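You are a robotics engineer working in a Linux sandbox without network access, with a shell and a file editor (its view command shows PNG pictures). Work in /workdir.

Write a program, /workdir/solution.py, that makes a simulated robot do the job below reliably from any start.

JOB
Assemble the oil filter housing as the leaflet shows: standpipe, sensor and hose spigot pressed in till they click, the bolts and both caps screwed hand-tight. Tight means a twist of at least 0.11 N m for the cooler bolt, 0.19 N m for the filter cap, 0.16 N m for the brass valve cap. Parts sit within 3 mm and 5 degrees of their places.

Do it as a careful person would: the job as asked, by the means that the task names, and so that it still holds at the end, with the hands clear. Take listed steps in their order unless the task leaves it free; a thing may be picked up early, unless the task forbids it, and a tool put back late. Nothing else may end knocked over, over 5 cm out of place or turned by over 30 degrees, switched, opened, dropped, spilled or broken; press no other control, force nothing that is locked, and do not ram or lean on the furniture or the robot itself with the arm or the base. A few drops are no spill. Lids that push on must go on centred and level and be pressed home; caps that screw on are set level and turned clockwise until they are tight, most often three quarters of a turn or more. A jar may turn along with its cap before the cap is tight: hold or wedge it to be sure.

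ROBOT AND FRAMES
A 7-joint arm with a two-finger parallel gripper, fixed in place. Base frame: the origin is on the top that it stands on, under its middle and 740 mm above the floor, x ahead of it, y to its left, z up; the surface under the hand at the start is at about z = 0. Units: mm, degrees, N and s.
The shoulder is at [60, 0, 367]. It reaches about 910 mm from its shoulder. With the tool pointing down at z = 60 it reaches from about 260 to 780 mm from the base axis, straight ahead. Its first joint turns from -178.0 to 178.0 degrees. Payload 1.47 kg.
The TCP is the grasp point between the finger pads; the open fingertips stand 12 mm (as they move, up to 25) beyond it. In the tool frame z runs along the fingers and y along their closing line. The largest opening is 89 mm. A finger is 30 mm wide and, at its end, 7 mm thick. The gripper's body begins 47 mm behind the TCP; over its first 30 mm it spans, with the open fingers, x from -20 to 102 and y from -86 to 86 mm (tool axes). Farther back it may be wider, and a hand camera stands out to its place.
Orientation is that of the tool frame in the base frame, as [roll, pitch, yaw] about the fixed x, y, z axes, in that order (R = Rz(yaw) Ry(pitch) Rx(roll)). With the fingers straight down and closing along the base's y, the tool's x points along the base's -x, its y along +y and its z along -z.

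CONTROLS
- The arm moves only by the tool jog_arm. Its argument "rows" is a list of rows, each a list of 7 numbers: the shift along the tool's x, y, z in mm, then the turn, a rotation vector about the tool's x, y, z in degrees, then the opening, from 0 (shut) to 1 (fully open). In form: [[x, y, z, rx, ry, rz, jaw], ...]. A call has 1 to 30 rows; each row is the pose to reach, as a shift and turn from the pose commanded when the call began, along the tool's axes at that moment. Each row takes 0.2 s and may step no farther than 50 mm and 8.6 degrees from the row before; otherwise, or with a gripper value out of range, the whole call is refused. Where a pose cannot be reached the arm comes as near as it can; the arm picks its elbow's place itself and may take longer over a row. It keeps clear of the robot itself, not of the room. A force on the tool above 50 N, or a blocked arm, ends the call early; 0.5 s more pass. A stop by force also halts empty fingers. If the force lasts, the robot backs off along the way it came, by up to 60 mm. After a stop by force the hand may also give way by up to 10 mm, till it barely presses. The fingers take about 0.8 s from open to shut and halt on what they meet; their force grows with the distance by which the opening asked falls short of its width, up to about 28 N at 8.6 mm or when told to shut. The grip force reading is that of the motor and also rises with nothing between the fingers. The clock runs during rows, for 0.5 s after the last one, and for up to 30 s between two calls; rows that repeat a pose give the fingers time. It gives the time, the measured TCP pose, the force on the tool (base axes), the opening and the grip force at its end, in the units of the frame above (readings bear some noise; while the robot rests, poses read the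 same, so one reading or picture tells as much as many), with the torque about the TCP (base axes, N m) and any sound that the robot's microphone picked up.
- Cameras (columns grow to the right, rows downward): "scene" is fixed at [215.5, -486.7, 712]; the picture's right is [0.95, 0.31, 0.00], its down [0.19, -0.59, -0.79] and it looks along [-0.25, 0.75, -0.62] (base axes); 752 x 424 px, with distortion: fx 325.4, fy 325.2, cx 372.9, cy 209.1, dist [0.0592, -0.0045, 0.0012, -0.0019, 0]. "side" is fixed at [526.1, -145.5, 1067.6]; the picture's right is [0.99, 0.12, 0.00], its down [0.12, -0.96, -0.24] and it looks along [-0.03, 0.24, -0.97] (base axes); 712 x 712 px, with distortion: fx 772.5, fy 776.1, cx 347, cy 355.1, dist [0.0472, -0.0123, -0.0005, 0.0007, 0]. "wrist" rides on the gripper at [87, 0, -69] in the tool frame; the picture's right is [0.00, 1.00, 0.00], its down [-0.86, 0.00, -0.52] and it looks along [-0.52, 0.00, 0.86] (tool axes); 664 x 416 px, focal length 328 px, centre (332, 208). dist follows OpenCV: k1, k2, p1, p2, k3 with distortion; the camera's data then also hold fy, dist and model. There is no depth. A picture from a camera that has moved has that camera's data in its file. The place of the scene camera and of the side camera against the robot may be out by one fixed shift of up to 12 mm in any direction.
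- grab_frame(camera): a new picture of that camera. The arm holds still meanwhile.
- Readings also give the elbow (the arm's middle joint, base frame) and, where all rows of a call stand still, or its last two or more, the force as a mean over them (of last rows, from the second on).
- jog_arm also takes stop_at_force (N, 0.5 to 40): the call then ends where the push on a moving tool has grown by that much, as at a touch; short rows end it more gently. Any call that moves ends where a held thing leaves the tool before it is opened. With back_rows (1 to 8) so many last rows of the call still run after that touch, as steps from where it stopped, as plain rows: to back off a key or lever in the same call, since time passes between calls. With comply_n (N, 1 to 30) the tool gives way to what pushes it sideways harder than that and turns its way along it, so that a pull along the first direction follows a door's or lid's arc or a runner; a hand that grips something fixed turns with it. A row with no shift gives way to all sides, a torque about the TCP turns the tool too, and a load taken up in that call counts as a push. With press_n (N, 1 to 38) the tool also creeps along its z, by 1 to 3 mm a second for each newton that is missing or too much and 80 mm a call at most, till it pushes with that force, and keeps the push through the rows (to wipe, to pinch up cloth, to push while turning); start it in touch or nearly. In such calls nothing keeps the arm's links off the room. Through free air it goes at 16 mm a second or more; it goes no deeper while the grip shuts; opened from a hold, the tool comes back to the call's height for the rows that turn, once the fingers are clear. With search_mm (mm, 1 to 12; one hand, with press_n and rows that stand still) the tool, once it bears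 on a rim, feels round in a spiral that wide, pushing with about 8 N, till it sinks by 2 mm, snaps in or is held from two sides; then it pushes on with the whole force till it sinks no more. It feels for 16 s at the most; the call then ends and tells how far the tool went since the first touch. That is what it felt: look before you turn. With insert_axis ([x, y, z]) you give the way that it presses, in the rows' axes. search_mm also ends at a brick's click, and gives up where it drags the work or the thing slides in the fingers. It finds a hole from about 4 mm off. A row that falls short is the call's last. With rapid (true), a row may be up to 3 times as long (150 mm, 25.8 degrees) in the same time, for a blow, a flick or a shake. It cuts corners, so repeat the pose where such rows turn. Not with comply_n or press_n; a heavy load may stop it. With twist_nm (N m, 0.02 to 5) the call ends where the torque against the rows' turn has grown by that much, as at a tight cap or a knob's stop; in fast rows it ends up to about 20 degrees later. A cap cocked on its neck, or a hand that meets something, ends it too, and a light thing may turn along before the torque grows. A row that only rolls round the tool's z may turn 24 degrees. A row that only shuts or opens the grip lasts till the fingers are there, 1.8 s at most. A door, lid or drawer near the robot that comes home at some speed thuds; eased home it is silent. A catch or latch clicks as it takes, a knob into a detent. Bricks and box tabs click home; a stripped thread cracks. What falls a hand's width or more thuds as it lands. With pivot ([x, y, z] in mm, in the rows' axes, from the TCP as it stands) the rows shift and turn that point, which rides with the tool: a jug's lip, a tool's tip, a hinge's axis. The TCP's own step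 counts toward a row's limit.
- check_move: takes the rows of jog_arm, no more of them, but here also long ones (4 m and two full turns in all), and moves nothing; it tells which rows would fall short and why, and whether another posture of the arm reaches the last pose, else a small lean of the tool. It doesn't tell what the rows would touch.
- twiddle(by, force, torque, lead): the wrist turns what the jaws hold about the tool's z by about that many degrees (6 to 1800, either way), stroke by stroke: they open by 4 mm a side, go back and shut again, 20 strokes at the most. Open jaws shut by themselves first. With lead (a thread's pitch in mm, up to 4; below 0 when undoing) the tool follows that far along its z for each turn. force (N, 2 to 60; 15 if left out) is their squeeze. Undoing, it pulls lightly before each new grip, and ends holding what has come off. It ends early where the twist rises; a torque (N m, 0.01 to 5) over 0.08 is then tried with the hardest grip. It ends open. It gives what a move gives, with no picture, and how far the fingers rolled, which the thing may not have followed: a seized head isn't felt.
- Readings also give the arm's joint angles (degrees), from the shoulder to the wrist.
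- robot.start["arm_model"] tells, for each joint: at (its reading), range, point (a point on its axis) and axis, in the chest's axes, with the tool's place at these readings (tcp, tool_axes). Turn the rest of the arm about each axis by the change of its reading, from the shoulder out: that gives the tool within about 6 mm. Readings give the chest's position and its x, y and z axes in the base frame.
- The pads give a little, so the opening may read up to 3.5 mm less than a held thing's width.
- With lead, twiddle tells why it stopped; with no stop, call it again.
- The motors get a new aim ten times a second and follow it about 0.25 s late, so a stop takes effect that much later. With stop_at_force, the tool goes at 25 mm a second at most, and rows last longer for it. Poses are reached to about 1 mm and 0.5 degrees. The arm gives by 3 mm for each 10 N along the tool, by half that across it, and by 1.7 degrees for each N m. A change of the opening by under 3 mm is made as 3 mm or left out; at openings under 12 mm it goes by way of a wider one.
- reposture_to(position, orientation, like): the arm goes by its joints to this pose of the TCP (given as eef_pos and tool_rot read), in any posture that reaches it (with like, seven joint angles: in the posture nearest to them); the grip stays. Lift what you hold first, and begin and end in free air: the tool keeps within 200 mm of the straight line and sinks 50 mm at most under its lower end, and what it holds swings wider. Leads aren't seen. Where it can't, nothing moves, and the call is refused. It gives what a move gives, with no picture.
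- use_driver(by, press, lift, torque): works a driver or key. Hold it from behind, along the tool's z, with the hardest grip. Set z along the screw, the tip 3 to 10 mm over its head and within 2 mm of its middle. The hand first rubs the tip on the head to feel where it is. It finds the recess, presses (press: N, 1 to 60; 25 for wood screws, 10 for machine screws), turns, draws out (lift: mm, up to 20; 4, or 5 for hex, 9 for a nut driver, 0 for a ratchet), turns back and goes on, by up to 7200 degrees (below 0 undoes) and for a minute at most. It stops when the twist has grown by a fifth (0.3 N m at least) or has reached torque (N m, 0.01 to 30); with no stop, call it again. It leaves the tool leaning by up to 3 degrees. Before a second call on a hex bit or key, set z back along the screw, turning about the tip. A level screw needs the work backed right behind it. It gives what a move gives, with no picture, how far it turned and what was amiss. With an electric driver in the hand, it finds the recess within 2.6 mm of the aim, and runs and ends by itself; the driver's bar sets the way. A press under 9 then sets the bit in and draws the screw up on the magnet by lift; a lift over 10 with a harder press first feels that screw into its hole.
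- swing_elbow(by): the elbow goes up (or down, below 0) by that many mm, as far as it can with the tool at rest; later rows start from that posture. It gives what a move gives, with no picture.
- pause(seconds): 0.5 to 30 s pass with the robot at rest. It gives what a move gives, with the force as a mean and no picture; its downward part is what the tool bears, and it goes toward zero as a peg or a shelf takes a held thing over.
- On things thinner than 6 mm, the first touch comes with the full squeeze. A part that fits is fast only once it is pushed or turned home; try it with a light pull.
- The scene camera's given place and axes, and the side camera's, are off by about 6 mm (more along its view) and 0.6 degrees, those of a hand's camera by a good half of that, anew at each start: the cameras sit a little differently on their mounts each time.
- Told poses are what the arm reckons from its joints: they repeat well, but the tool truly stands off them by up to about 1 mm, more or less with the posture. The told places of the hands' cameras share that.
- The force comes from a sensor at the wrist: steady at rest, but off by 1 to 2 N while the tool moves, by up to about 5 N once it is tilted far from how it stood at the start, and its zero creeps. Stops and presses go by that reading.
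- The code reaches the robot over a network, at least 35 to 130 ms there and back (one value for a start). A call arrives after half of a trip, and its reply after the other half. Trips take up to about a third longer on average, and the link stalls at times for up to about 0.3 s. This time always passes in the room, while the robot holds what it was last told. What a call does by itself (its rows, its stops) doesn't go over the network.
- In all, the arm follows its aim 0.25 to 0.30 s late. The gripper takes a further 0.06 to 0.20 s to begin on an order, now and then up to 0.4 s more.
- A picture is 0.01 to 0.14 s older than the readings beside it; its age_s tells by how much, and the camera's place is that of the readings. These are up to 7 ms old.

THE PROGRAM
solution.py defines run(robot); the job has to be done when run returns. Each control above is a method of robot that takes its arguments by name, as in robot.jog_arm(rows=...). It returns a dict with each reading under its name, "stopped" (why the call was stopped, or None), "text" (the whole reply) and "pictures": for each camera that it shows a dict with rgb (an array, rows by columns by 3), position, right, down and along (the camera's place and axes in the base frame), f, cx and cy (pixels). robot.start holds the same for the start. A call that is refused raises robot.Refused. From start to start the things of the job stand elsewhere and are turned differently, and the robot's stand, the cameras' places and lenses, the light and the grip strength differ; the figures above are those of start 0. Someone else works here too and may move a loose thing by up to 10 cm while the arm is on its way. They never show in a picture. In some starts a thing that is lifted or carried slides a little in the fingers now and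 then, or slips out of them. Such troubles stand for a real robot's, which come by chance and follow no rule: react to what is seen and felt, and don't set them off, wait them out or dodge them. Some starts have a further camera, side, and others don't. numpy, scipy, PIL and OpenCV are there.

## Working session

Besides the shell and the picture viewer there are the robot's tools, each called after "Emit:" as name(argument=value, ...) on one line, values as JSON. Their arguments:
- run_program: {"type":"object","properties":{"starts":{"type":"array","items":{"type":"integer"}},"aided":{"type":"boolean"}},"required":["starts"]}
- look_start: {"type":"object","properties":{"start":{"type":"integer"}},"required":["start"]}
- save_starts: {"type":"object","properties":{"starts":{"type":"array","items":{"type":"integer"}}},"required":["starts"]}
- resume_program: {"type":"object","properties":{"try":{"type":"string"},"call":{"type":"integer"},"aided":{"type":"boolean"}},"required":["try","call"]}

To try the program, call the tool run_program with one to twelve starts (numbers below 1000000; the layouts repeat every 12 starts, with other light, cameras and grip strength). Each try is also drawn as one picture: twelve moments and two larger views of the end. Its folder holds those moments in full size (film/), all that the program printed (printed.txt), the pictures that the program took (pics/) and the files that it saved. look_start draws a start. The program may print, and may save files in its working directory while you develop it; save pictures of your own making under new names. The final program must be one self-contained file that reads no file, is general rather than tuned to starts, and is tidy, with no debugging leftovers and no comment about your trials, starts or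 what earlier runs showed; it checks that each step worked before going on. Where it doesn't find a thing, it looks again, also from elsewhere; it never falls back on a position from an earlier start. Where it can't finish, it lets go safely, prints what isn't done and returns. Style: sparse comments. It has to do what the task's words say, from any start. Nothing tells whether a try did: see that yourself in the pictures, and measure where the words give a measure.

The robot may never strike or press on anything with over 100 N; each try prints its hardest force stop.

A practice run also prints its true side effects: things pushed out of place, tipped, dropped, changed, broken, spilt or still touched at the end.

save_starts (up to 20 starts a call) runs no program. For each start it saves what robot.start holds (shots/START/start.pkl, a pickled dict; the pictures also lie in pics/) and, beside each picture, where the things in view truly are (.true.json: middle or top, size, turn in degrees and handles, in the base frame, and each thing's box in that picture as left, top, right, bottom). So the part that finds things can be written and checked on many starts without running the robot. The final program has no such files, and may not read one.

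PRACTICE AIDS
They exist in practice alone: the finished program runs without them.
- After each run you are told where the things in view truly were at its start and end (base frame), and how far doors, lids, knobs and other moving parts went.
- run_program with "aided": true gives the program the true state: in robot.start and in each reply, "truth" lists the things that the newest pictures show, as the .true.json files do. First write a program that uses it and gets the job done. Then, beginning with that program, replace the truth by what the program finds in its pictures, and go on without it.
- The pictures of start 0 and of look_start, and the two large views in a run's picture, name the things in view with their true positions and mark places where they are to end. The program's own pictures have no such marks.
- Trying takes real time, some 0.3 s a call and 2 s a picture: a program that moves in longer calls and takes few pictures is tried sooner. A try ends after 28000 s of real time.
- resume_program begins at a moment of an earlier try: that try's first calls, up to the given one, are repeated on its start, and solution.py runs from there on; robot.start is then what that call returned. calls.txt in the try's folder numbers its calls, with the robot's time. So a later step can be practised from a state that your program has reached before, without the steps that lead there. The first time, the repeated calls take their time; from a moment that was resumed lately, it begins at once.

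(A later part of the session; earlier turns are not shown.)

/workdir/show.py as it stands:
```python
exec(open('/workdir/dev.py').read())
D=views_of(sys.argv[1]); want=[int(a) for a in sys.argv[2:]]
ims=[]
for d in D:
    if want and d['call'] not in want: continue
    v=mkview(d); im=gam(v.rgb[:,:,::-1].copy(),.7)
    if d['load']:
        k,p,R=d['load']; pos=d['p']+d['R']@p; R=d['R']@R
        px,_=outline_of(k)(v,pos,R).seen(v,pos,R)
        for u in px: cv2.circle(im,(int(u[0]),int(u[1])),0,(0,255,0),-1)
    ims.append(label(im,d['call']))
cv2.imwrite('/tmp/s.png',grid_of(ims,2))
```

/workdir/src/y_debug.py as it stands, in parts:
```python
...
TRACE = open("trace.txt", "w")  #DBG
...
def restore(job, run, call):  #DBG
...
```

```bash
cd /workdir; head -6 runs/019_start17/printed.txt | cut -c1-700; sed -n '/^356 /,/^359 /p;/^428 /,/^431 /p;/^440 /,/^446 /p' runs/019_start17/trace.txt | cut -c1-330; python3 show.py 019 366 379 439 453
```

```text
[356] twiddle [421.5 313.5  82.2] 20.0 the twist at the wrist rose to the torque asked for fingers rolled: 1.0 | strokes: 2 ['stopped', 'text', 't', 'eef_pos', 'tool_rot', 'contact_force', 'mean force', 'moment', 'finger_gap', 'finger_force', 'joint angles', 'elbow', 'chest position', 'chest axes', 'fingers rolled', 'strokes', 'truth', 'pictures']
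[357] TRUTH [([66.0, 28.2, 51.0], 0, -103.0, [36.0, 66.0]), ([-63.9, -155.8, 9.0], 90, 172.0, [0.0, 17.0])]
[358] twiddle [421.5 313.3  82.1] 20.0 the twist at the wrist rose to the torque asked for fingers rolled: 1.0 | strokes: 2 ['stopped', 'text', 't', 'eef_pos', 'tool_rot', 'contact_force', 'mean force', 'moment', 'finger_gap', 'finger_force', 'joint angles', 'elbow', 'chest position', 'chest axes', 'fingers rolled', 'strokes', 'truth', 'pictures']
[359] TRUTH [([66.0, 28.2, 51.0], 0, -105.0, [36.0, 66.0]), ([-63.9, -155.8, 9.0], 90, 172.0, [0.0, 17.0])]
[360] no plan sensor
[362] refit spigot 0.92 [ 0.46 -0.24 -0.03] 1.1
356 605.8 twiddle  {'by': 1000, 'lead': 1.25, 'force': 15, 'torque': 0.15} p [421.5 313.5  82.2] F [ 0.2 -0.8  0.6] M [0.12, 0.03, -0.01] gap 20.0 0.1 the twist at the wrist rose to the torque asked for mean force: [0.39, -0.81, 0.51] | fingers rolled: 1.0 | strokes: 2
## twiddle [421.5 313.5  82.2] 20.0 the twist at the wrist rose to the torque asked for fingers rolled: 1.0 | strokes: 2 ['stopped', 'text', 't', 'eef_pos', 'tool_rot', 'contact_force', 'mean force', 'moment', 'finger_gap', 'finger_force', 'joint angles', 'elbow', 'chest position', 'chest axes', 'fingers rolled', 'strokes', 'tru
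## TRUTH [([66.0, 28.2, 51.0], 0, -103.0, [36.0, 66.0]), ([-63.9, -155.8, 9.0], 90, 172.0, [0.0, 17.0])]
358 617.6 twiddle  {'by': 1000, 'lead': 1.25, 'force': 15, 'torque': 0.15} p [421.5 313.3  82.1] F [ 0.4 -0.3 -0.2] M [0.04, 0.06, -0.02] gap 20.0 0.1 the twist at the wrist rose to the torque asked for mean force: [0.23, -0.4, -0.2] | fingers rolled: 1.0 | strokes: 2
## twiddle [421.5 313.3  82.1] 20.0 the twist at the wrist rose to the torque asked for fingers rolled: 1.0 | strokes: 2 ['stopped', 'text', 't', 'eef_pos', 'tool_rot', 'contact_force', 'mean force', 'moment', 'finger_gap', 'finger_force', 'joint angles', 'elbow', 'chest position', 'chest axes', 'fingers rolled', 'strokes', 'tru
## TRUTH [([66.0, 28.2, 51.0], 0, -105.0, [36.0, 66.0]), ([-63.9, -155.8, 9.0], 90, 172.0, [0.0, 17.0])]
360 619.0 jog_arm (array([  0.84,   0.73, -59.99,   0.  ,   0.  ,   0.  ,   0.23]), 3) {} p [421.3 312.5 142.3] F [ 0.  -0.6  0. ] M [0.09, 0.0, -0.01] gap 20.0 0.1  
## no plan sensor
361 621.4 repostu dev 1 {} p [417.9 139.4 125.6] F [ 0.3 -0.2  0.2] M [0.03, 0.03, -0.01] gap 20.0 0.1  
362 picture 0 wrist
## refit spigot 0.92 [ 0.46 -0.24 -0.03] 1.1
##    -> [396.23 132.07  11.31] rise -8.1 0.92 1
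363 623.5 jog_arm (array([0.  , 0.  , 0.  , 0.  , 0.  , 0.  , 0.65]), 3) {} p [418.2 139.7 125.5] F [ 0.2 -0.3  0.3] M [0.05, 0.02, -0.02] gap 58.0 0.1  mean force: [0.06, -0.4, 0.28]
364 626.2 repostu dev 0 {} p [416.6 135.8 114.4] F [ 0.1 -0.6  0.1] M [0.09, 0.03, -0.03] gap 58.0 0.0  
365 627.0 jog_arm (array([-0.  , -0.  , -0.  , -0.  , -0.  , -0.  ,  0.65]), 1) {} p [416.6 135.7 114.5] F [ 0.  -0.5  0.3] M [0.08, 0.01, -0.03] gap 58.0 0.2  mean force: [0.1, -0.54, 0.04]
366 picture 1 wrist
## refit spigot 0.94 [ 0.5   0.67 -0.07] 0.7
##    -> [395.91 132.58  10.27] rise -8.4 0.92 2
367 628.2 jog_arm (array([10.13, -0.37, 37.92,  0.07, -0.31,  0.56,  0.38]), 2) {} p [417.1 135.8  75.7] F [ 0.2 -0.6 -0.3] M [0.09, 0.04, -0.04] gap 34.0 0.1  
368 629.3 jog_arm (array([10.15, -0.05, 36.73,  0.  ,  0.  ,  0.  ,  0.38]), 2) {} p [417.3 136.4  37.5] F [-0.1 -0.7  0. ] M [0.11, -0.02, -0.03] gap 34.0 0.0  
369 630.7 jog_arm (array([ 2.13, -0.01,  7.71,  0.  ,  0.  ,  0.  ,  0.38]), 4) {'stop_at_force': 5} p [416.5 136.1  29.4] F [ 0.3 -0.4  0. ] M [0.06, 0.05, -0.02] gap 34.0 0.0  
## down None [-0.22  0.31  0.2 ] [ 0.3 -0.4  0. ]
370 632.3 jog_arm (array([0., 0., 0., 0., 0., 0., 0.]), 3) {} p [416.5 136.1  29.4] F [ 0.3 -0.4  0.1] M [0.08, 0.05, -0.03] gap 17.2 27.8  mean force: [0.35, -0.42, 0.13]
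## shut 17.2 27.8 [ 0.3 -0.4  0.1] [0. 0. 0.]
371 633.4 jog_arm (array([-2.13,  0.01, -7.71,  0.  ,  0.  ,  0.  ,  0.  ]), 2) {} p [416.9 136.1  37.6] F [ 0.  -0.5 -0.6] M [0.06, 0.03, -0.03] gap 17.2 27.7  
372 634.8 jog_arm (array([-20.29,   0.11, -73.46,   0.  ,   0.  ,   0.  ,   0.  ]), 4) {} p [416.5 136.1 113.8] F [ 0.  -0.2 -0.3] M [0.03, 0.0, -0.03] gap 17.2 27.9  
## lifted 17.2 [ 0.  -0.2 -0.3]
## grip lean 83 held [-38.83   0.    26.96]
373 636.6 repostu dev 1 {} p [398.2 149.5 115.7] F [ 0.2 -0.3  0.1] M [0.03, 0.01, -0.03] gap 17.2 27.7  
374 639.0 repostu dev 1 {} p [396.  195.3 129.8] F [ 0.1 -0.2  0.2] M [0.0, -0.05, -0.01] gap 17.2 28.1  
375 640.5 repostu dev 2 {} p [415.5 203.7 135.7] F [-0.2 -0.3  0.3] M [-0.03, -0.06, -0.07] gap 17.2 27.6  
376 641.3 jog_arm (array([ 0.,  0., -0., -0.,  0., -0.,  0.]), 1) {} p [415.4 203.6 135.7] F [-0.3 -0.4  0. ] M [0.0, -0.02, -0.08] gap 17.2 28.0  mean force: [-0.17, -0.34, 0.22]
377 642.3 jog_arm (array([-20.92,   0.  ,   2.59,   0.  ,   0.  ,   0.  ,   0.  ]), 1) {} p [415.4 203.  114.5] F [ 0.3 -0.4  0. ] M [0.0, 0.0, -0.03] gap 17.2 27.5  
378 643.3 jog_arm (array([-20.92,   0.  ,   2.59,   0.  ,   0.  ,   0.  ,   0.  ]), 2) {} p [415.1 203.6  93.4] F [ 0.  -0.2  0.1] M [-0.01, -0.02, -0.02] gap 17.2 27.5  
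379 picture 2 wrist
## in hand [ 0.42  0.16  0.19 -3.94] (0.6760119795799255, 0.28378378378378377)
## housing shift [-0.23  0.01 -0.34  0.05] (0.9697794012121252, 0.13028169014084506)
380 644.3 jog_arm (array([-3.95, -0.13,  0.68, -0.  ,  0.  , -0.  ,  0.  ]), 1) {} p [415.6 203.7  90. ] F [ 0.2 -0.6 -0.3] M [0.03, 0.03, -0.04] gap 17.2 27.8  
381 645.5 jog_arm (array([-0.99,  0.  ,  0.12,  0.  ,  0.  ,  0.  ,  0.  ]), 3) {} p [415.5 203.7  89.1] F [ 0.3 -0.5 -0.1] M [0.01, 0.01, -0.02] gap 17.2 28.1  mean force: [0.34, -0.49, -0.04]
382 646.8 jog_arm (array([-0.99,  0.  ,  0.12,  0.  ,  0.  ,  0.  ,  0.  ]), 3) {} p [415.3 203.7  88.1] F [ 0.2 -0.6  0.3] M [-0.03, -0.04, -0.06] gap 17.2 27.6  mean force: [0.11, -0.55, 0.36]
383 648.0 jog_arm (array([-0.99,  0.  ,  0.12,  0.  ,  0.  ,  0.  ,  0.  ]), 3) {} p [415.5 203.6  86.8] F [ 0.3 -0.6  0.5] M [-0.04, -0.05, -0.04] gap 17.2 27.7  mean force: [0.27, -0.41, 0.31]
384 649.2 jog_arm (array([-0.99,  0.  ,  0.12,  0.  ,  0.  ,  0.  ,  0.  ]), 3) {} p [415.4 203.7  86. ] F [ 0.4 -0.6 -0.1] M [0.02, 0.02, -0.04] gap 17.2 28.3  mean force: [0.4, -0.79, 0.04]
385 650.5 jog_arm (array([-0.99,  0.  ,  0.12,  0.  ,  0.  ,  0.  ,  0.  ]), 3) {} p [415.6 203.6  85.1] F [-0.2 -0.9  0.2] M [0.0, -0.03, -0.13] gap 17.2 28.1  mean force: [-0.09, -0.75, 0.05]
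386 651.7 jog_arm (array([-0.99,  0.  ,  0.12,  0.  ,  0.  ,  0.  ,  0.  ]), 3) {} p [415.4 203.7  83.8] F [ 0.2 -0.6  0.5] M [-0.04, -0.05, -0.06] gap 17.2 28.0  mean force: [0.14, -0.6, 0.31]
387 653.0 jog_arm (array([-0.99,  0.  ,  0.12,  0.  ,  0.  ,  0.  ,  0.  ]), 3) {} p [415.5 203.7  82.9] F [ 0.2 -0.5  0.2] M [-0.02, -0.02, -0.04] gap 17.2 27.6  mean force: [0.1, -0.51, 0.11]
388 654.2 jog_arm (array([-0.99,  0.  ,  0.12,  0.  ,  0.  ,  0.  ,  0.  ]), 3) {} p [415.4 203.8  82. ] F [ 0.4 -0.4  0.1] M [-0.01, -0.02, -0.03] gap 17.2 28.0  mean force: [0.4, -0.44, 0.11]
389 655.4 jog_arm (array([-0.99,  0.  ,  0.12,  0.  ,  0.  ,  0.  ,  0.  ]), 3) {} p [415.5 203.6  80.8] F [ 0.1 -0.2  0.1] M [-0.01, -0.02, -0.04] gap 17.2 27.9  mean force: [0.02, -0.21, 0.18]
390 656.7 jog_arm (array([-0.99,  0.  ,  0.12,  0.  ,  0.  ,  0.  ,  0.  ]), 3) {} p [415.5 203.8  79.7] F [ 0.3 -0.4  0.2] M [0.0, -0.04, -0.05] gap 17.2 27.7  mean force: [0.36, -0.28, 0.24]
391 657.9 jog_arm (array([-0.99,  0.  ,  0.12,  0.  ,  0.  ,  0.  ,  0.  ]), 3) {} p [415.4 203.8  78.6] F [ 0.3 -0.3  0. ] M [0.01, 0.0, -0.03] gap 17.2 28.1  mean force: [0.31, -0.32, -0.04]
392 659.1 jog_arm (array([-0.99,  0.  ,  0.12,  0.  ,  0.  ,  0.  ,  0.  ]), 3) {} p [415.4 203.8  77.5] F [ 0.4 -0.1 -0.1] M [0.01, 0.01, -0.01] gap 17.2 27.8  mean force: [0.27, -0.26, 0.12]
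393 660.4 jog_arm (array([-0.99,  0.  ,  0.12,  0.  ,  0.  ,  0.  ,  0.  ]), 3) {} p [415.3 203.8  76.6] F [0.1 0.  0.1] M [-0.02, -0.02, 0.01] gap 17.2 27.9  mean force: [0.11, -0.08, 0.13]
394 661.6 jog_arm (array([-0.99,  0.  ,  0.12,  0.  ,  0.  ,  0.  ,  0.  ]), 3) {} p [415.1 204.1  75.8] F [-0.8  0.4  1.6] M [-0.01, -0.01, -0.04] gap 17.2 28.2  mean force: [-0.57, 0.1, 1.61]
395 662.9 jog_arm (array([-0.99,  0.  ,  0.12,  0.  ,  0.  ,  0.  ,  0.  ]), 3) {} p [415.1 204.2  74.7] F [-1.4  1.   1.9] M [0.01, 0.0, -0.04] gap 17.2 27.5  mean force: [-0.95, 1.23, 2.24]
396 664.1 jog_arm (array([-0.99,  0.  ,  0.12,  0.  ,  0.  ,  0.  ,  0.  ]), 3) {} p [415.2 204.2  74.4] F [-1.7  0.8  4. ] M [-0.02, 0.01, 0.0] gap 17.2 27.3  mean force: [-1.85, 0.64, 3.78]
397 665.3 jog_arm (array([-0.99,  0.  ,  0.12,  0.  ,  0.  ,  0.  ,  0.  ]), 3) {} p [415.2 204.2  74.3] F [-2.4  0.1  6.7] M [-0.02, 0.06, 0.01] gap 17.2 27.9  mean force: [-2.36, -0.19, 6.72]
## ramp 47.2:-0/1 46.2:0/1 44.9:0/1 44.1:-0/1 43.2:0/1 41.9:0/1 41.0:0/1 40.1:0/1 38.9:0/0 37.8:0/0 36.7:0/0 35.6:-0/0 34.7:0/0 33.9:2/1 32.9:2/2 32.6:4/2 32.5:7/2
## insert spigot foot [ 42.64 -67.24  32.51] F [-2.4  0.1  6.7] gap 17.2
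398 667.6 jog_arm (array([0.  , 0.  , 0.  , 0.  , 0.  , 0.  , 0.29]), 3) {} p [415.2 204.2  74.4] F [ 0.4 -0.5  0.3] M [-0.01, -0.03, -0.02] gap 26.4 0.0  mean force: [0.31, -0.45, 0.59]
399 668.9 jog_arm (array([19.03, -0.6 , -2.94,  0.  ,  0.  ,  0.  ,  0.29]), 3) {} p [415.5 202.2  92.1] F [ 0.3 -0.3  0.4] M [-0.02, -0.02, -0.01] gap 26.4 0.1  
400 670.0 jog_arm (array([41.86, -0.07, -5.06,  0.  ,  0.  ,  0.  ,  0.29]), 2) {} p [414.9 202.9 134.4] F [0.  0.  0.2] M [-0.01, -0.02, 0.0] gap 26.4 0.1  
401 picture 3 wrist
## TRUTH [([43.1, -67.8, 57.0], 0, -41.0, [32.0, 81.0])]
403 672.0 jog_arm (array([0., 0., 0., 0., 0., 0., 0.]), 3) {} p [415.2 202.4 134. ] F [ 0.1 -0.6  0.2] M [-0.02, -0.02, -0.06] gap 0.0 22.5  mean force: [0.04, -0.4, 0.37]
404 673.5 repostu dev 1 {} p [386.5 199.3 129.7] F [ 0.6 -0.2  0.1] M [0.01, 0.04, -0.02] gap 0.0 23.1  
405 675.0 repostu dev 3 {} p [398.1 216.6 162.9] F [-0.1 -0.5  0. ] M [0.06, 0.0, -0.01] gap 0.0 22.7  
406 676.1 jog_arm (array([-0.,  0., 48.,  0.,  0.,  0.,  0.]), 2) {} p [398.7 216.9 114. ] F [ 0.1 -0.7  0.2] M [0.12, 0.02, -0.01] gap 0.0 22.9  
407 677.3 jog_arm (array([ 0., -0.,  1.,  0.,  0.,  0.,  0.]), 3) {} p [397.8 216.3 112.9] F [ 0.  -0.4  0.2] M [0.06, 0.02, -0.01] gap 0.0 22.6  mean force: [0.03, -0.26, 0.18]
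408 678.5 jog_arm (array([ 0., -0.,  1.,  0.,  0.,  0.,  0.]), 3) {} p [397.8 216.7 112. ] F [-0.2 -0.2 -0.1] M [0.05, -0.01, -0.02] gap 0.0 22.7  mean force: [-0.19, -0.19, -0.14]
409 679.8 jog_arm (array([ 0., -0.,  1.,  0.,  0.,  0.,  0.]), 3) {} p [397.8 216.6 110.9] F [-0.2 -0.7  0. ] M [0.11, -0.01, -0.01] gap 0.0 22.6  mean force: [-0.17, -0.43, -0.05]
410 681.0 jog_arm (array([ 0., -0.,  1.,  0.,  0.,  0.,  0.]), 3) {} p [397.8 216.6 109.9] F [ 0.  -0.3  0. ] M [0.05, 0.01, 0.0] gap 0.0 22.2  mean force: [0.1, -0.49, 0.03]
411 682.2 jog_arm (array([ 0., -0.,  1.,  0.,  0.,  0.,  0.]), 3) {} p [397.7 216.7 109.2] F [ 0.  -0.4  0.1] M [0.05, 0.0, 0.0] gap 0.0 22.6  mean force: [0.02, -0.35, 0.03]
412 683.5 jog_arm (array([ 0., -0.,  1.,  0.,  0.,  0.,  0.]), 3) {} p [397.8 216.7 107.7] F [ 0.  -0.2  0.1] M [0.04, 0.0, -0.01] gap 0.0 22.4  mean force: [-0.13, -0.26, 0.16]
413 684.7 jog_arm (array([ 0., -0.,  1.,  0.,  0.,  0.,  0.]), 3) {} p [397.5 216.7 106.8] F [-0.3 -0.3  0.1] M [0.06, -0.04, -0.01] gap 0.0 22.0  mean force: [-0.24, -0.34, 0.13]
414 686.0 jog_arm (array([ 0., -0.,  1.,  0.,  0.,  0.,  0.]), 3) {} p [397.8 216.7 105.9] F [-0.4 -0.5  0. ] M [0.09, -0.04, 0.0] gap 0.0 22.7  mean force: [-0.17, -0.39, 0.16]
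415 687.2 jog_arm (array([ 0., -0.,  1.,  0.,  0.,  0.,  0.]), 3) {} p [398.  216.8 105.8] F [-0.5 -0.5  2.6] M [0.05, -0.08, -0.01] gap 0.0 21.6  mean force: [-0.6, -0.5, 2.41]
416 688.4 jog_arm (array([ 0., -0.,  1.,  0.,  0.,  0.,  0.]), 3) {} p [398.3 217.  105.6] F [-0.9 -0.8  5. ] M [0.03, -0.02, -0.01] gap 0.0 22.3  mean force: [-1.15, -0.79, 5.03]
417 689.7 jog_arm (array([ 0., -0.,  1.,  0.,  0.,  0.,  0.]), 3) {} p [398.3 217.  105.6] F [-1.  -0.7  5.1] M [0.02, -0.03, 0.0] gap 0.0 21.7  mean force: [-1.07, -0.76, 5.05]
418 690.9 jog_arm (array([ 0., -0.,  1.,  0.,  0.,  0.,  0.]), 3) {} p [398.6 217.1 105.5] F [-2.5 -1.1  9.6] M [-0.01, 0.04, -0.01] gap 0.0 22.2  mean force: [-2.45, -1.16, 9.57]
419 692.1 jog_arm (array([ 0., -0.,  1.,  0.,  0.,  0.,  0.]), 3) {} p [398.6 217.1 105.5] F [-2.4 -1.   9.7] M [0.0, 0.06, -0.01] gap 0.0 21.6  mean force: [-2.39, -1.07, 9.68]
420 693.4 jog_arm (array([ 0., -0.,  1.,  0.,  0.,  0.,  0.]), 3) {} p [398.7 217.1 105.4] F [-3.2 -1.3 12.2] M [-0.02, 0.08, 0.0] gap 0.0 21.6  mean force: [-3.16, -1.38, 12.12]
421 694.6 jog_arm (array([ 0., -0.,  1.,  0.,  0.,  0.,  0.]), 3) {} p [398.9 217.3 105.5] F [-3.8 -1.7 14.4] M [-0.02, 0.13, 0.0] gap 0.0 21.7  mean force: [-3.91, -1.73, 14.5]
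422 695.8 jog_arm (array([ 0., -0.,  1.,  0.,  0.,  0.,  0.]), 3) {} p [399.4 217.7 105.5] F [-4.6 -2.  16.7] M [-0.03, 0.14, 0.0] gap 0.0 21.5  mean force: [-4.49, -2.17, 16.7]
423 697.1 jog_arm (array([ 0., -0.,  1.,  0.,  0.,  0.,  0.]), 3) {} p [399.7 217.8 105.4] F [-4.7 -2.  18.8] M [0.0, 0.18, -0.01] gap 0.0 21.6  mean force: [-4.75, -1.99, 18.73]
424 698.3 jog_arm (array([ 0., -0.,  1.,  0.,  0.,  0.,  0.]), 3) {} p [399.8 218.3 105.4] F [-4.4 -2.9 20.6] M [-0.04, 0.17, 0.0] gap 0.0 22.3  mean force: [-4.41, -2.86, 20.63]
425 699.5 jog_arm (array([ 0., -0.,  1.,  0.,  0.,  0.,  0.]), 3) {} p [400.2 218.4 105.2] F [-6.  -3.  23.4] M [-0.03, 0.22, -0.01] gap 0.0 21.8  mean force: [-5.99, -2.99, 23.37]
426 700.8 jog_arm (array([ 0., -0.,  1.,  0.,  0.,  0.,  0.]), 3) {} p [400.  218.5 105.2] F [-5.5 -3.3 25.3] M [-0.04, 0.23, -0.02] gap 0.0 22.2  mean force: [-5.66, -3.37, 25.27]
427 702.0 jog_arm (array([ 0., -0.,  1.,  0.,  0.,  0.,  0.]), 3) {} p [399.9 218.6 105.1] F [-6.3 -3.9 27.9] M [-0.07, 0.25, -0.03] gap 0.0 22.2  mean force: [-6.45, -3.97, 27.81]
428 703.2 jog_arm (array([ 0., -0.,  1.,  0.,  0.,  0.,  0.]), 3) {} p [400.1 218.4 105.1] F [-8.6 -3.7 30.7] M [-0.09, 0.28, 0.0] gap 0.0 22.1  mean force: [-8.54, -3.85, 30.64]
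428 703.2 jog_arm (array([ 0., -0.,  1.,  0.,  0.,  0.,  0.]), 3) {} p [400.1 218.4 105.1] F [-8.6 -3.7 30.7] M [-0.09, 0.28, 0.0] gap 0.0 22.1  mean force: [-8.54, -3.85, 30.64]
429 704.5 jog_arm (array([ 0., -0.,  1.,  0.,  0.,  0.,  0.]), 3) {} p [400.  218.6 105.1] F [-8.6 -5.  32.9] M [-0.08, 0.28, -0.02] gap 0.0 21.7  mean force: [-8.59, -4.95, 32.81]
429 704.5 jog_arm (array([ 0., -0.,  1.,  0.,  0.,  0.,  0.]), 3) {} p [400.  218.6 105.1] F [-8.6 -5.  32.9] M [-0.08, 0.28, -0.02] gap 0.0 21.7  mean force: [-8.59, -4.95, 32.81]
430 705.4 jog_arm (array([ 1.46, -2.35, 15.12,  0.  ,  0.  ,  0.  ,  0.  ]), 3) {} p [399.7 218.1 104.7] F [-0.3 -0.4  0.3] M [0.07, -0.04, -0.02] gap 0.0 22.1 stopped in row 2: the force on the tool passed its limit at 60 N (the readings are from after the stop); the c heard: snap
< truncated lines 99-157 >
....99,  0.  ,  0.12,  0.  ,  0.  ,  0.  ,  0.  ]), 3) {} p [224.6 270.1 138.4] F [-0.2 -0.7  0.6] M [-0.04, -0.05, -0.1] gap 0.0 19.9  mean force: [-0.21, -0.61, 0.51]
465 746.8 jog_arm (array([-0.99,  0.  ,  0.12,  0.  ,  0.  ,  0.  ,  0.  ]), 3) {} p [224.5 269.9 137.5] F [ 0.  -0.6  0.2] M [-0.01, -0.01, -0.07] gap 0.0 20.3  mean force: [-0.18, -0.64, 0.04]
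466 748.0 jog_arm (array([-0.99,  0.  ,  0.12,  0.  ,  0.  ,  0.  ,  0.  ]), 3) {} p [224.5 270.  136.4] F [-0.2 -0.6  0. ] M [0.02, 0.0, -0.1] gap 0.0 19.5  mean force: [-0.15, -0.68, -0.07]
467 749.3 jog_arm (array([-0.99,  0.  ,  0.12,  0.  ,  0.  ,  0.  ,  0.  ]), 3) {} p [224.6 270.1 135.4] F [-0.1 -0.4 -0.1] M [0.03, 0.02, -0.05] gap 0.0 19.9  mean force: [-0.18, -0.57, -0.02]
468 750.5 jog_arm (array([-0.99,  0.  ,  0.12,  0.  ,  0.  ,  0.  ,  0.  ]), 3) {} p [224.5 270.  134.5] F [-0.2 -0.5  0.2] M [0.0, -0.02, -0.07] gap 0.0 20.5  mean force: [-0.21, -0.54, 0.11]
469 751.7 jog_arm (array([-0.99,  0.  ,  0.12,  0.  ,  0.  ,  0.  ,  0.  ]), 3) {} p [224.5 270.  133.6] F [-0.3 -0.3  0.3] M [-0.03, -0.03, -0.07] gap 0.0 20.2  mean force: [-0.28, -0.4, 0.29]
470 753.0 jog_arm (array([-0.99,  0.  ,  0.12,  0.  ,  0.  ,  0.  ,  0.  ]), 3) {} p [224.4 269.9 132.2] F [-0.1 -0.4  0.3] M [-0.03, -0.02, -0.05] gap 0.0 20.2  mean force: [-0.11, -0.44, 0.39]
471 754.2 jog_arm (array([-0.99,  0.  ,  0.12,  0.  ,  0.  ,  0.  ,  0.  ]), 3) {} p [224.5 270.  131.3] F [ 0.  -0.5  0.2] M [-0.01, -0.01, -0.06] gap 0.0 19.5  mean force: [-0.11, -0.39, 0.28]
472 755.4 jog_arm (array([-0.99,  0.  ,  0.12,  0.  ,  0.  ,  0.  ,  0.  ]), 3) {} p [224.6 270.  130.2] F [-0.1 -0.7  0.3] M [-0.01, -0.01, -0.09] gap 0.0 20.0  mean force: [-0.11, -0.63, 0.33]
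473 756.7 jog_arm (array([-0.99,  0.  ,  0.12,  0.  ,  0.  ,  0.  ,  0.  ]), 3) {} p [224.6 270.  130.2] F [-0.2 -0.6  0.3] M [-0.01, -0.02, -0.09] gap 0.0 19.6  mean force: [-0.07, -0.66, 0.31]
474 757.9 jog_arm (array([-0.99,  0.  ,  0.12,  0.  ,  0.  ,  0.  ,  0.  ]), 3) {} p [224.7 269.7 129. ] F [-0.2 -0.1  0.1] M [0.0, -0.01, -0.05] gap 0.0 19.8  mean force: [-0.15, -0.17, 0.11]
475 759.1 jog_arm (array([-0.99,  0.  ,  0.12,  0.  ,  0.  ,  0.  ,  0.  ]), 3) {} p [224.9 269.6 128.2] F [ 0.1 -0.4  0.2] M [-0.01, -0.02, -0.04] gap 0.0 20.3  mean force: [0.07, -0.37, 0.28]
476 760.4 jog_arm (array([-0.99,  0.  ,  0.12,  0.  ,  0.  ,  0.  ,  0.  ]), 3) {} p [224.9 269.8 126.9] F [-0.1 -0.6  0.2] M [-0.01, -0.03, -0.08] gap 0.0 19.9  mean force: [-0.1, -0.58, 0.05]
477 761.6 jog_arm (array([-0.99,  0.  ,  0.12,  0.  ,  0.  ,  0.  ,  0.  ]), 3) {} p [224.9 269.8 125.8] F [ 0.1 -0.8  0. ] M [0.02, 0.01, -0.09] gap 0.0 20.2  mean force: [0.06, -0.72, 0.19]
478 762.8 jog_arm (array([-0.99,  0.  ,  0.12,  0.  ,  0.  ,  0.  ,  0.  ]), 3) {} p [224.8 269.9 124.8] F [ 0.1 -0.5  0.2] M [-0.01, -0.01, -0.06] gap 0.0 19.9  mean force: [-0.01, -0.61, -0.03]
479 764.1 jog_arm (array([-0.99,  0.  ,  0.12,  0.  ,  0.  ,  0.  ,  0.  ]), 3) {} p [224.8 269.9 123.8] F [ 0.1 -0.7 -0.2] M [0.03, 0.03, -0.07] gap 0.0 20.1  mean force: [0.04, -0.69, 0.11]
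480 765.3 jog_arm (array([-0.99,  0.  ,  0.12,  0.  ,  0.  ,  0.  ,  0.  ]), 3) {} p [224.8 269.8 122.6] F [ 0.  -0.5 -0.2] M [0.03, 0.03, -0.06] gap 0.0 20.2  mean force: [0.06, -0.67, -0.12]
481 766.5 jog_arm (array([-0.99,  0.  ,  0.12,  0.  ,  0.  ,  0.  ,  0.  ]), 3) {} p [224.9 269.8 121.6] F [-0.2 -0.7 -0.4] M [0.06, 0.05, -0.1] gap 0.0 20.1  mean force: [-0.12, -0.6, -0.13]
482 767.8 jog_arm (array([-0.99,  0.  ,  0.12,  0.  ,  0.  ,  0.  ,  0.  ]), 3) {} p [225.  269.8 120.8] F [-0.1 -0.6  0. ] M [0.02, 0.02, -0.07] gap 0.0 20.2  mean force: [-0.03, -0.46, 0.05]
483 769.0 jog_arm (array([-0.99,  0.  ,  0.12,  0.  ,  0.  ,  0.  ,  0.  ]), 3) {} p [225.2 269.8 119.6] F [-0.2 -0.4  0.4] M [-0.02, -0.03, -0.07] gap 0.0 20.1  mean force: [-0.23, -0.48, 0.34]
484 770.3 jog_arm (array([-0.99,  0.  ,  0.12,  0.  ,  0.  ,  0.  ,  0.  ]), 3) {} p [224.9 269.7 118.5] F [-0.2 -0.8  0.3] M [0.0, -0.02, -0.11] gap 0.0 20.0  mean force: [-0.13, -0.64, 0.22]
485 771.5 jog_arm (array([-0.99,  0.  ,  0.12,  0.  ,  0.  ,  0.  ,  0.  ]), 3) {} p [225.1 269.8 117.6] F [-0.2 -0.8  0.4] M [-0.02, -0.02, -0.11] gap 0.0 19.6  mean force: [-0.18, -0.71, 0.27]
486 772.7 jog_arm (array([-0.99,  0.  ,  0.12,  0.  ,  0.  ,  0.  ,  0.  ]), 3) {} p [225.  269.9 116.5] F [-0.1 -0.6  0.2] M [-0.01, -0.01, -0.07] gap 0.0 19.9  mean force: [-0.13, -0.59, 0.26]
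487 774.0 jog_arm (array([-0.99,  0.  ,  0.12,  0.  ,  0.  ,  0.  ,  0.  ]), 3) {} p [225.1 269.8 115.5] F [-0.5 -0.7  0.5] M [-0.03, -0.05, -0.13] gap 0.0 20.5  mean force: [-0.3, -0.82, 0.43]
488 775.2 jog_arm (array([-0.99,  0.  ,  0.12,  0.  ,  0.  ,  0.  ,  0.  ]), 3) {} p [224.8 269.6 114.6] F [ 0.  -1.   0.3] M [-0.01, -0.02, -0.11] gap 0.0 19.8  mean force: [-0.2, -1.0, 0.23]
489 776.4 jog_arm (array([-0.99,  0.  ,  0.12,  0.  ,  0.  ,  0.  ,  0.  ]), 3) {} p [224.8 269.8 113.5] F [-0.3 -1.2  0.3] M [0.0, -0.04, -0.16] gap 0.0 19.6  mean force: [-0.28, -1.02, 0.25]
490 777.7 jog_arm (array([-0.99,  0.  ,  0.12,  0.  ,  0.  ,  0.  ,  0.  ]), 3) {} p [225.6 269.2 112.4] F [-0.1 -0.6  0.3] M [-0.03, -0.03, -0.07] gap 0.0 20.4  mean force: [-0.07, -0.69, 0.25]
491 778.9 jog_arm (array([-0.99,  0.  ,  0.12,  0.  ,  0.  ,  0.  ,  0.  ]), 3) {} p [225.6 269.1 111.5] F [-0.1 -0.6  0.4] M [-0.03, -0.03, -0.07] gap 0.0 19.6  mean force: [-0.1, -0.69, 0.27]
492 780.1 jog_arm (array([-0.99,  0.  ,  0.12,  0.  ,  0.  ,  0.  ,  0.  ]), 3) {} p [225.6 269.3 110.2] F [-0.1 -0.7  0. ] M [0.01, 0.01, -0.08] gap 0.0 20.5  mean force: [-0.05, -0.64, 0.09]
493 781.4 jog_arm (array([-0.99,  0.  ,  0.12,  0.  ,  0.  ,  0.  ,  0.  ]), 3) {} p [225.9 269.3 109.4] F [-0.1 -1.1  0.3] M [-0.02, -0.04, -0.11] gap 0.0 19.8  mean force: [-0.02, -0.85, 0.23]
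494 782.6 jog_arm (array([-0.99,  0.  ,  0.12,  0.  ,  0.  ,  0.  ,  0.  ]), 3) {} p [225.6 269.3 108.2] F [-0.1 -0.8  0.3] M [-0.02, -0.03, -0.1] gap 0.0 19.6  mean force: [0.03, -0.81, 0.48]
495 783.9 jog_arm (array([-0.99,  0.  ,  0.12,  0.  ,  0.  ,  0.  ,  0.  ]), 3) {} p [225.5 269.3 107.3] F [ 0.2 -1.   0.3] M [-0.01, -0.01, -0.07] gap 0.0 20.3  mean force: [-0.02, -0.92, 0.44]
496 785.1 jog_arm (array([-0.99,  0.  ,  0.12,  0.  ,  0.  ,  0.  ,  0.  ]), 3) {} p [225.7 269.3 106.3] F [ 0.1 -0.8  0.3] M [-0.02, -0.02, -0.08] gap 0.0 19.8  mean force: [0.07, -0.78, 0.2]
497 786.3 jog_arm (array([-0.99,  0.  ,  0.12,  0.  ,  0.  ,  0.  ,  0.  ]), 3) {} p [225.8 269.3 105. ] F [-0.2 -0.9  0.3] M [-0.04, -0.03, -0.11] gap 0.0 20.3  mean force: [-0.1, -0.89, 0.32]
498 787.5 jog_arm (array([-0.99,  0.  ,  0.12,  0.  ,  0.  ,  0.  ,  0.  ]), 3) {} p [225.8 269.1 104.4] F [ 0.3 -1.   0.2] M [-0.01, -0.01, -0.07] gap 0.0 20.1  mean force: [0.07, -1.01, 0.27]
499 788.8 jog_arm (array([-0.99,  0.  ,  0.12,  0.  ,  0.  ,  0.  ,  0.  ]), 3) {} p [225.7 269.2 103.2] F [ 0.  -0.7  0.2] M [-0.01, -0.01, -0.08] gap 0.0 20.5  mean force: [0.01, -0.95, 0.19]
500 790.0 jog_arm (array([-0.99,  0.  ,  0.12,  0.  ,  0.  ,  0.  ,  0.  ]), 3) {} p [225.8 269.2 103.3] F [ 0.1 -1.   0.2] M [0.0, -0.01, -0.1] gap 0.0 19.9  mean force: [-0.04, -0.83, 0.26]
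501 791.2 jog_arm (array([-0.99,  0.  ,  0.12,  0.  ,  0.  ,  0.  ,  0.  ]), 3) {} p [225.9 269.2 101.7] F [ 0.  -0.8  0.6] M [-0.04, -0.05, -0.08] gap 0.0 20.0  mean force: [-0.19, -0.76, 0.47]
## ramp 77.7:0/1 76.7:-0/1 75.7:0/1 74.5:0/1 73.6:0/0 72.5:0/0 71.6:0/0 70.6:0/1 69.5:1/1 68.2:1/1 67.3:0/1 66.2:0/1 65.2:-0/0 64.3:0/1 63.4:0/0 62.0:0/0 61.1:0/0 60.0:0/1 60.0:0/1 58.8:0/0 58.0:0/0 56.7:0/1 55.6:0/1 54.6:0/1 53.6:-0/1 52.4:-0/0 51.4:-0/1 50.6:0/1 49.4:0/0 48.3:0/1 47.4:0/1 46.3:0/1 45.3:0/1 44.4:0/1 43.3:0/1 42
## insert standpipe foot [-143.77   -1.02   31.54] F [ 0.  -0.8  0.6] gap 0.0
502 792.9 jog_arm (array([0.  , 0.  , 0.  , 0.  , 0.  , 0.  , 0.32]), 3) {} p [225.9 269.2 101.7] F [-0.2 -1.1  0.4] M [-0.02, -0.05, -0.13] gap 28.1 0.0  mean force: [-0.2, -0.81, 0.5]
503 794.9 jog_arm (array([50.82, -0.22, -4.78,  0.  ,  0.  ,  0.  ,  0.32]), 7) {} p [224.3 270.3 152.7] F [-0.1 -1.   0.4] M [0.0, -0.04, -0.12] gap 28.1 0.1  
504 795.8 jog_arm (array([ 5.36,  0.  , -0.66,  0.  ,  0.  ,  0.  ,  0.32]), 1) {} p [224.4 270.3 157.8] F [-0.1 -1.1  0.1] M [0.02, 0.0, -0.14] gap 28.1 0.1  
505 picture 7 wrist
## TRUTH []
507 797.8 jog_arm (array([0., 0., 0., 0., 0., 0., 0.]), 3) {} p [224.3 270.3 157.7] F [ 0.1 -1.   0.1] M [0.02, 0.01, -0.1] gap 0.0 22.5  mean force: [-0.03, -0.98, 0.12]
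508 799.0 repostu dev 1 {} p [193.4 253.9 151.6] F [ 0.2 -0.7  0.6] M [0.0, -0.04, -0.09] gap 0.0 21.9  
509 800.5 repostu dev 0 {} p [191.5 207.3 116.1] F [-0.4 -0.7  0.4] M [0.07, -0.06, -0.09] gap 0.0 23.3  
510 802.0 repostu dev 1 {} p [220.6 249.9 185.4] F [-0.2 -0.5 -0.3] M [0.05, -0.04, -0.02] gap 0.0 23.5  
511 803.1 repostu dev 0 {} p [210.  285.2 202.3] F [-0.1 -1.2 -0.1] M [0.18, 0.01, -0.01] gap 0.0 23.0  
512 804.1 jog_arm (array([ 0.,  0., 48.,  0.,  0., -0.,  0.]), 2) {} p [209.7 284.7 153.5] F [-0.3 -0.9  0.2] M [0.14, -0.04, 0.01] gap 0.0 22.9  
513 805.4 jog_arm (array([-0., -0.,  1.,  0.,  0.,  0.,  0.]), 3) {} p [209.6 284.9 153. ] F [-0.2 -0.9  0.2] M [0.13, -0.03, -0.01] gap 0.0 22.8  mean force: [-0.1, -0.59, 0.13]
514 806.6 jog_arm (array([-0., -0.,  1.,  0.,  0.,  0.,  0.]), 3) {} p [209.5 285.  151.8] F [ 0.1 -0.8  0.4] M [0.11, 0.01, 0.0] gap 0.0 22.4  mean force: [-0.12, -0.61, 0.16]
515 807.9 jog_arm (array([-0., -0.,  1.,  0.,  0.,  0.,  0.]), 3) {} p [209.5 285.  150.9] F [-0.3 -0.8  0.4] M [0.12, -0.05, -0.01] gap 0.0 22.6  mean force: [-0.29, -0.81, 0.15]
516 809.1 jog_arm (array([-0., -0.,  1.,  0.,  0.,  0.,  0.]), 3) {} p [209.7 284.9 149.7] F [-0.3 -0.8  0.1] M [0.12, -0.03, 0.0] gap 0.0 22.9  mean force: [-0.2, -0.72, 0.09]
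517 810.3 jog_arm (array([-0., -0.,  1.,  0.,  0.,  0.,  0.]), 3) {} p [209.4 285.  148.7] F [-0.3 -0.8  0. ] M [0.12, -0.04, -0.01] gap 0.0 23.0  mean force: [-0.29, -0.73, 0.02]
518 811.6 jog_arm (array([-0., -0.,  1.,  0.,  0.,  0.,  0.]), 3) {} p [209.5 284.9 147.5] F [-0.5 -0.9 -0.1] M [0.14, -0.07, -0.01] gap 0.0 22.5  mean force: [-0.34, -0.84, 0.07]
519 812.8 jog_arm (array([-0., -0.,  1.,  0.,  0.,  0.,  0.]), 3) {} p [209.3 284.8 146.7] F [-0.3 -1.   0.2] M [0.15, -0.04, -0.01] gap 0.0 22.8  mean force: [-0.36, -0.85, 0.07]
520 814.0 jog_arm (array([-0., -0.,  1.,  0.,  0.,  0.,  0.]), 3) {} p [209.4 284.9 145.6] F [-0.5 -1.   0. ] M [0.14, -0.07, 0.0] gap 0.0 22.5  mean force: [-0.3, -1.02, 0.06]
521 815.3 jog_arm (array([-0., -0.,  1.,  0.,  0.,  0.,  0.]), 3) {} p [209.6 284.9 144.5] F [-0.5 -0.9  0.1] M [0.12, -0.07, 0.0] gap 0.0 22.8  mean force: [-0.32, -1.09, 0.14]
522 816.5 jog_arm (array([-0., -0.,  1.,  0.,  0.,  0.,  0.]), 3) {} p [209.6 284.8 144.6] F [-0.7 -1.  -0.1] M [0.13, -0.1, 0.0] gap 0.0 22.6  mean force: [-0.52, -1.02, 0.02]
523 817.7 jog_arm (array([-0., -0.,  1.,  0.,  0.,  0.,  0.]), 3) {} p [209.5 285.1 143.2] F [-0.4 -0.9 -0.2] M [0.14, -0.04, 0.0] gap 0.0 22.6  mean force: [-0.22, -0.9, -0.04]
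524 819.0 jog_arm (array([-0., -0.,  1.,  0.,  0.,  0.,  0.]), 3) {} p [209.6 285.  142.1] F [-0.3 -1.1  0.2] M [0.16, -0.03, -0.01] gap 0.0 22.9  mean force: [-0.31, -1.01, 0.21]
525 820.2 jog_arm (array([-0., -0.,  1.,  0.,  0.,  0.,  0.]), 3) {} p [209.5 285.1 141.1] F [-0.5 -1.   0.3] M [0.14, -0.04, 0.01] gap 0.0 22.7  mean force: [-0.31, -0.97, 0.24]
526 821.5 jog_arm (array([-0., -0.,  1.,  0.,  0.,  0.,  0.]), 3) {} p [209.7 285.1 140.1] F [-0.1 -0.9  0.2] M [0.13, 0.0, 0.0] gap 0.0 23.0  mean force: [-0.23, -0.87, 0.09]
527 822.7 jog_arm (array([-0., -0.,  1.,  0.,  0.,  0.,  0.]), 3) {} p [209.8 285.1 139. ] F [ 0.  -0.5  0.2] M [0.09, 0.01, 0.0] gap 0.0 22.8  mean force: [-0.15, -0.54, 0.16]
528 823.9 jog_arm (array([-0., -0.,  1.,  0.,  0.,  0.,  0.]), 3) {} p [209.7 285.1 137.9] F [ 0.  -0.7 -0.1] M [0.1, 0.01, -0.01] gap 0.0 22.9  mean force: [-0.11, -0.67, -0.07]
529 825.2 jog_arm (array([-0., -0.,  1.,  0.,  0.,  0.,  0.]), 3) {} p [209.7 284.9 137. ] F [-0.2 -1.   0.1] M [0.14, -0.01, 0.0] gap 0.0 22.7  mean force: [0.04, -1.01, -0.11]
530 826.4 jog_arm (array([-0., -0.,  1.,  0.,  0.,  0.,  0.]), 3) {} p [209.7 285.1 136. ] F [-0.3 -1.1  0.3] M [0.16, -0.04, 0.0] gap 0.0 22.5  mean force: [-0.2, -0.86, 0.27]
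531 827.6 jog_arm (array([-0., -0.,  1.,  0.,  0.,  0.,  0.]), 3) {} p [209.8 285.1 135. ] F [-0.3 -0.8  0.2] M [0.12, -0.03, 0.0] gap 0.0 22.7  mean force: [-0.28, -0.82, 0.2]
532 828.9 jog_arm (array([-0., -0.,  1.,  0.,  0.,  0.,  0.]), 3) {} p [209.7 285.1 134. ] F [-0.4 -0.5  0.1] M [0.07, -0.04, 0.0] gap 0.0 22.3  mean force: [-0.45, -0.4, 0.15]
533 830.1 jog_arm (array([-0., -0.,  1.,  0.,  0.,  0.,  0.]), 3) {} p [209.8 284.9 132.9] F [-0.4 -0.7  0.2] M [0.09, -0.05, -0.02] gap 0.0 22.6  mean force: [-0.33, -0.6, 0.15]
534 831.3 jog_arm (array([-0., -0.,  1.,  0.,  0.,  0.,  0.]), 3) {} p [209.5 285.  131.9] F [-0.5 -0.6  0.1] M [0.08, -0.06, 0.0] gap 0.0 22.7  mean force: [-0.32, -0.61, 0.11]
535 832.6 jog_arm (array([-0., -0.,  1.,  0.,  0.,  0.,  0.]), 3) {} p [209.5 284.9 130.8] F [-0.4 -0.7  0.1] M [0.1, -0.06, 0.0] gap 0.0 22.8  mean force: [-0.22, -0.79, 0.02]
536 833.8 jog_arm (array([-0., -0.,  1.,  0.,  0.,  0.,  0.]), 3) {} p [209.4 285.1 129.6] F [-0.4 -0.4 -0.2] M [0.06, -0.05, -0.02] gap 0.0 22.4  mean force: [-0.4, -0.58, -0.05]
537 835.0 jog_arm (array([-0., -0.,  1.,  0.,  0.,  0.,  0.]), 3) {} p [209.6 284.9 128.7] F [-0.2 -1.2  0.1] M [0.17, -0.03, -0.01] gap 0.0 22.5  mean force: [-0.25, -0.89, 0.06]
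538 836.3 jog_arm (array([-0., -0.,  1.,  0.,  0.,  0.,  0.]), 3) {} p [210.  285.1 127.8] F [-0.3 -1.2  0.4] M [0.17, -0.03, 0.0] gap 0.0 22.5  mean force: [-0.21, -1.05, 0.32]
539 837.5 jog_arm (array([-0., -0.,  1.,  0.,  0.,  0.,  0.]), 3) {} p [209.7 285.  126.8] F [ 0.  -0.8  0.2] M [0.13, 0.01, 0.0] gap 0.0 22.7  mean force: [-0.09, -0.9, 0.18]
540 838.7 jog_arm (array([-0., -0.,  1.,  0.,  0.,  0.,  0.]), 3) {} p [209.8 285.  125.7] F [ 0.  -1.   0.1] M [0.15, 0.01, 0.0] gap 0.0 22.7  mean force: [-0.22, -0.76, 0.11]
541 840.0 jog_arm (array([-0., -0.,  1.,  0.,  0.,  0.,  0.]), 3) {} p [209.6 284.9 124.7] F [-0.5 -0.9  0. ] M [0.13, -0.05, 0.0] gap 0.0 22.7  mean force: [-0.29, -0.69, 0.07]
542 841.2 jog_arm (array([-0., -0.,  1.,  0.,  0.,  0.,  0.]), 3) {} p [209.7 284.9 123.7] F [-0.5 -0.6 -0.1] M [0.1, -0.07, 0.0] gap 0.0 22.5  mean force: [-0.35, -0.56, -0.13]
## ramp 128.7:0/1 127.5:0/1 126.6:0/1 125.4:0/1 124.4:0/1 123.2:-0/1 122.4:0/1 121.3:0/1 120.2:0/1 120.3:-0/1 118.9:-0/1 117.8:0/1 116.8:0/1 115.8:0/1 114.7:0/0 113.6:-0/1 112.7:0/1 111.7:0/1 110.7:0/1 109.7:0/1 108.6:0/1 107.6:0/1 106.5:0/1 105.3:-0/1 104.4:0/1 103.5:0/1 102.5:0/1 101.4:0/1 100.4:0/1 99.4:-0/1
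543 842.6 jog_arm (array([  0.,   0., -78.,   0.,   0.,   0.,   0.]), 4) {} p [209.4 284.8 202.6] F [-0.5 -0.7  0.2] M [0.11, -0.08, 0.0] gap 0.0 22.6  
## TRUTH []
```

View /tmp/s.png

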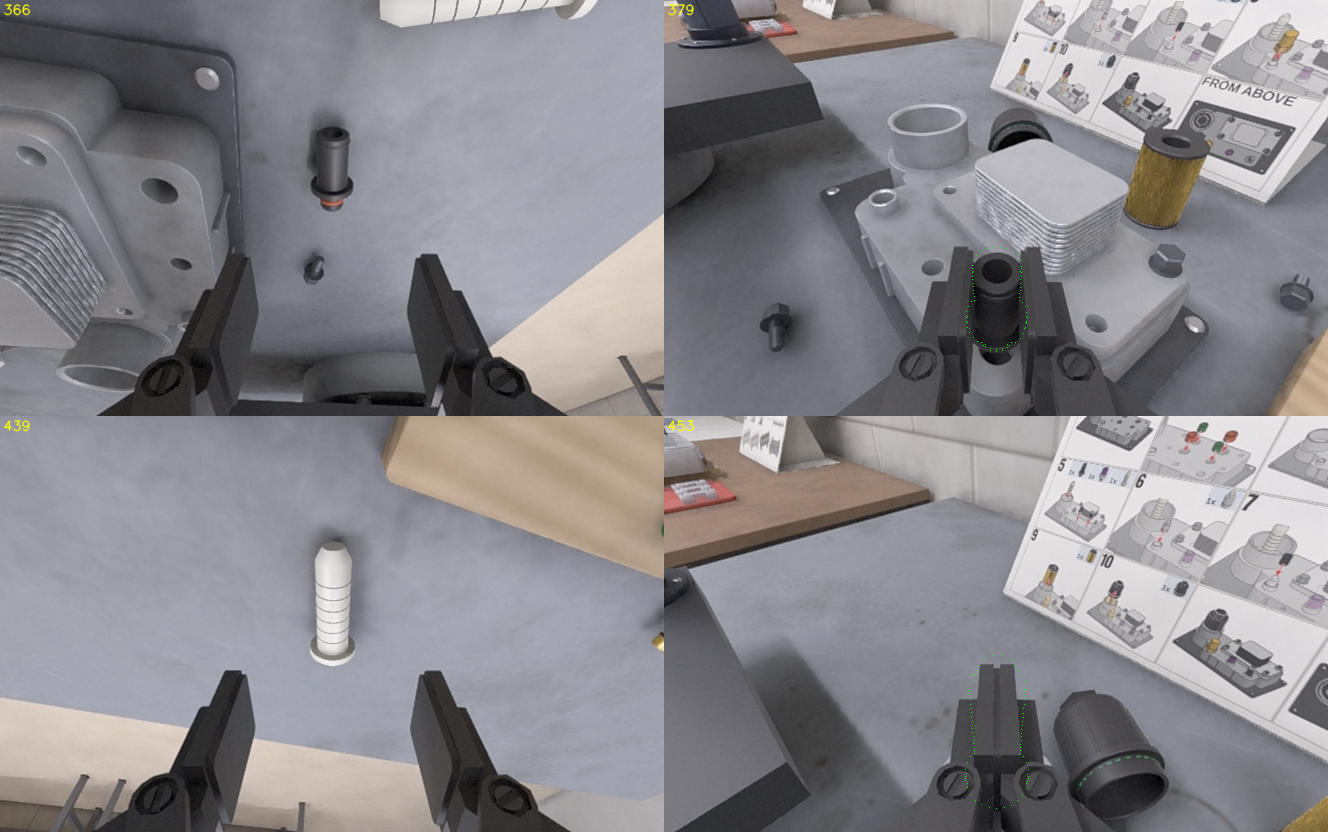

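```bash
cd /workdir
grep -E '^(44[2-5]) ' runs/019_start17/trace.txt | sed 's/(array.*) {//' | cut -c1-170
```

```text
442 720.0 jog_arm 'stop_at_force': 5} p [488.6 116.2  30.1] F [-0.6 -0.4 -0.1] M [0.06, -0.08, 0.02] gap 36.4 0.0  
443 721.6 jog_arm } p [488.6 116.3  30.1] F [-0.5 -0.3 -0.2] M [0.03, -0.07, 0.01] gap 19.6 28.4  mean force: [-0.49, -0.35, -0.21]
444 722.6 jog_arm } p [488.3 116.2  38. ] F [ 0.  -0.7 -0.2] M [0.09, 0.0, -0.01] gap 19.6 27.7  
445 724.1 jog_arm } p [488.  115.9 114.9] F [-0.6 -0.8  0. ] M [0.12, -0.08, 0.01] gap 0.0 19.8 stopped in row 4: the held thing left the tool; the commanded pose is now 
```

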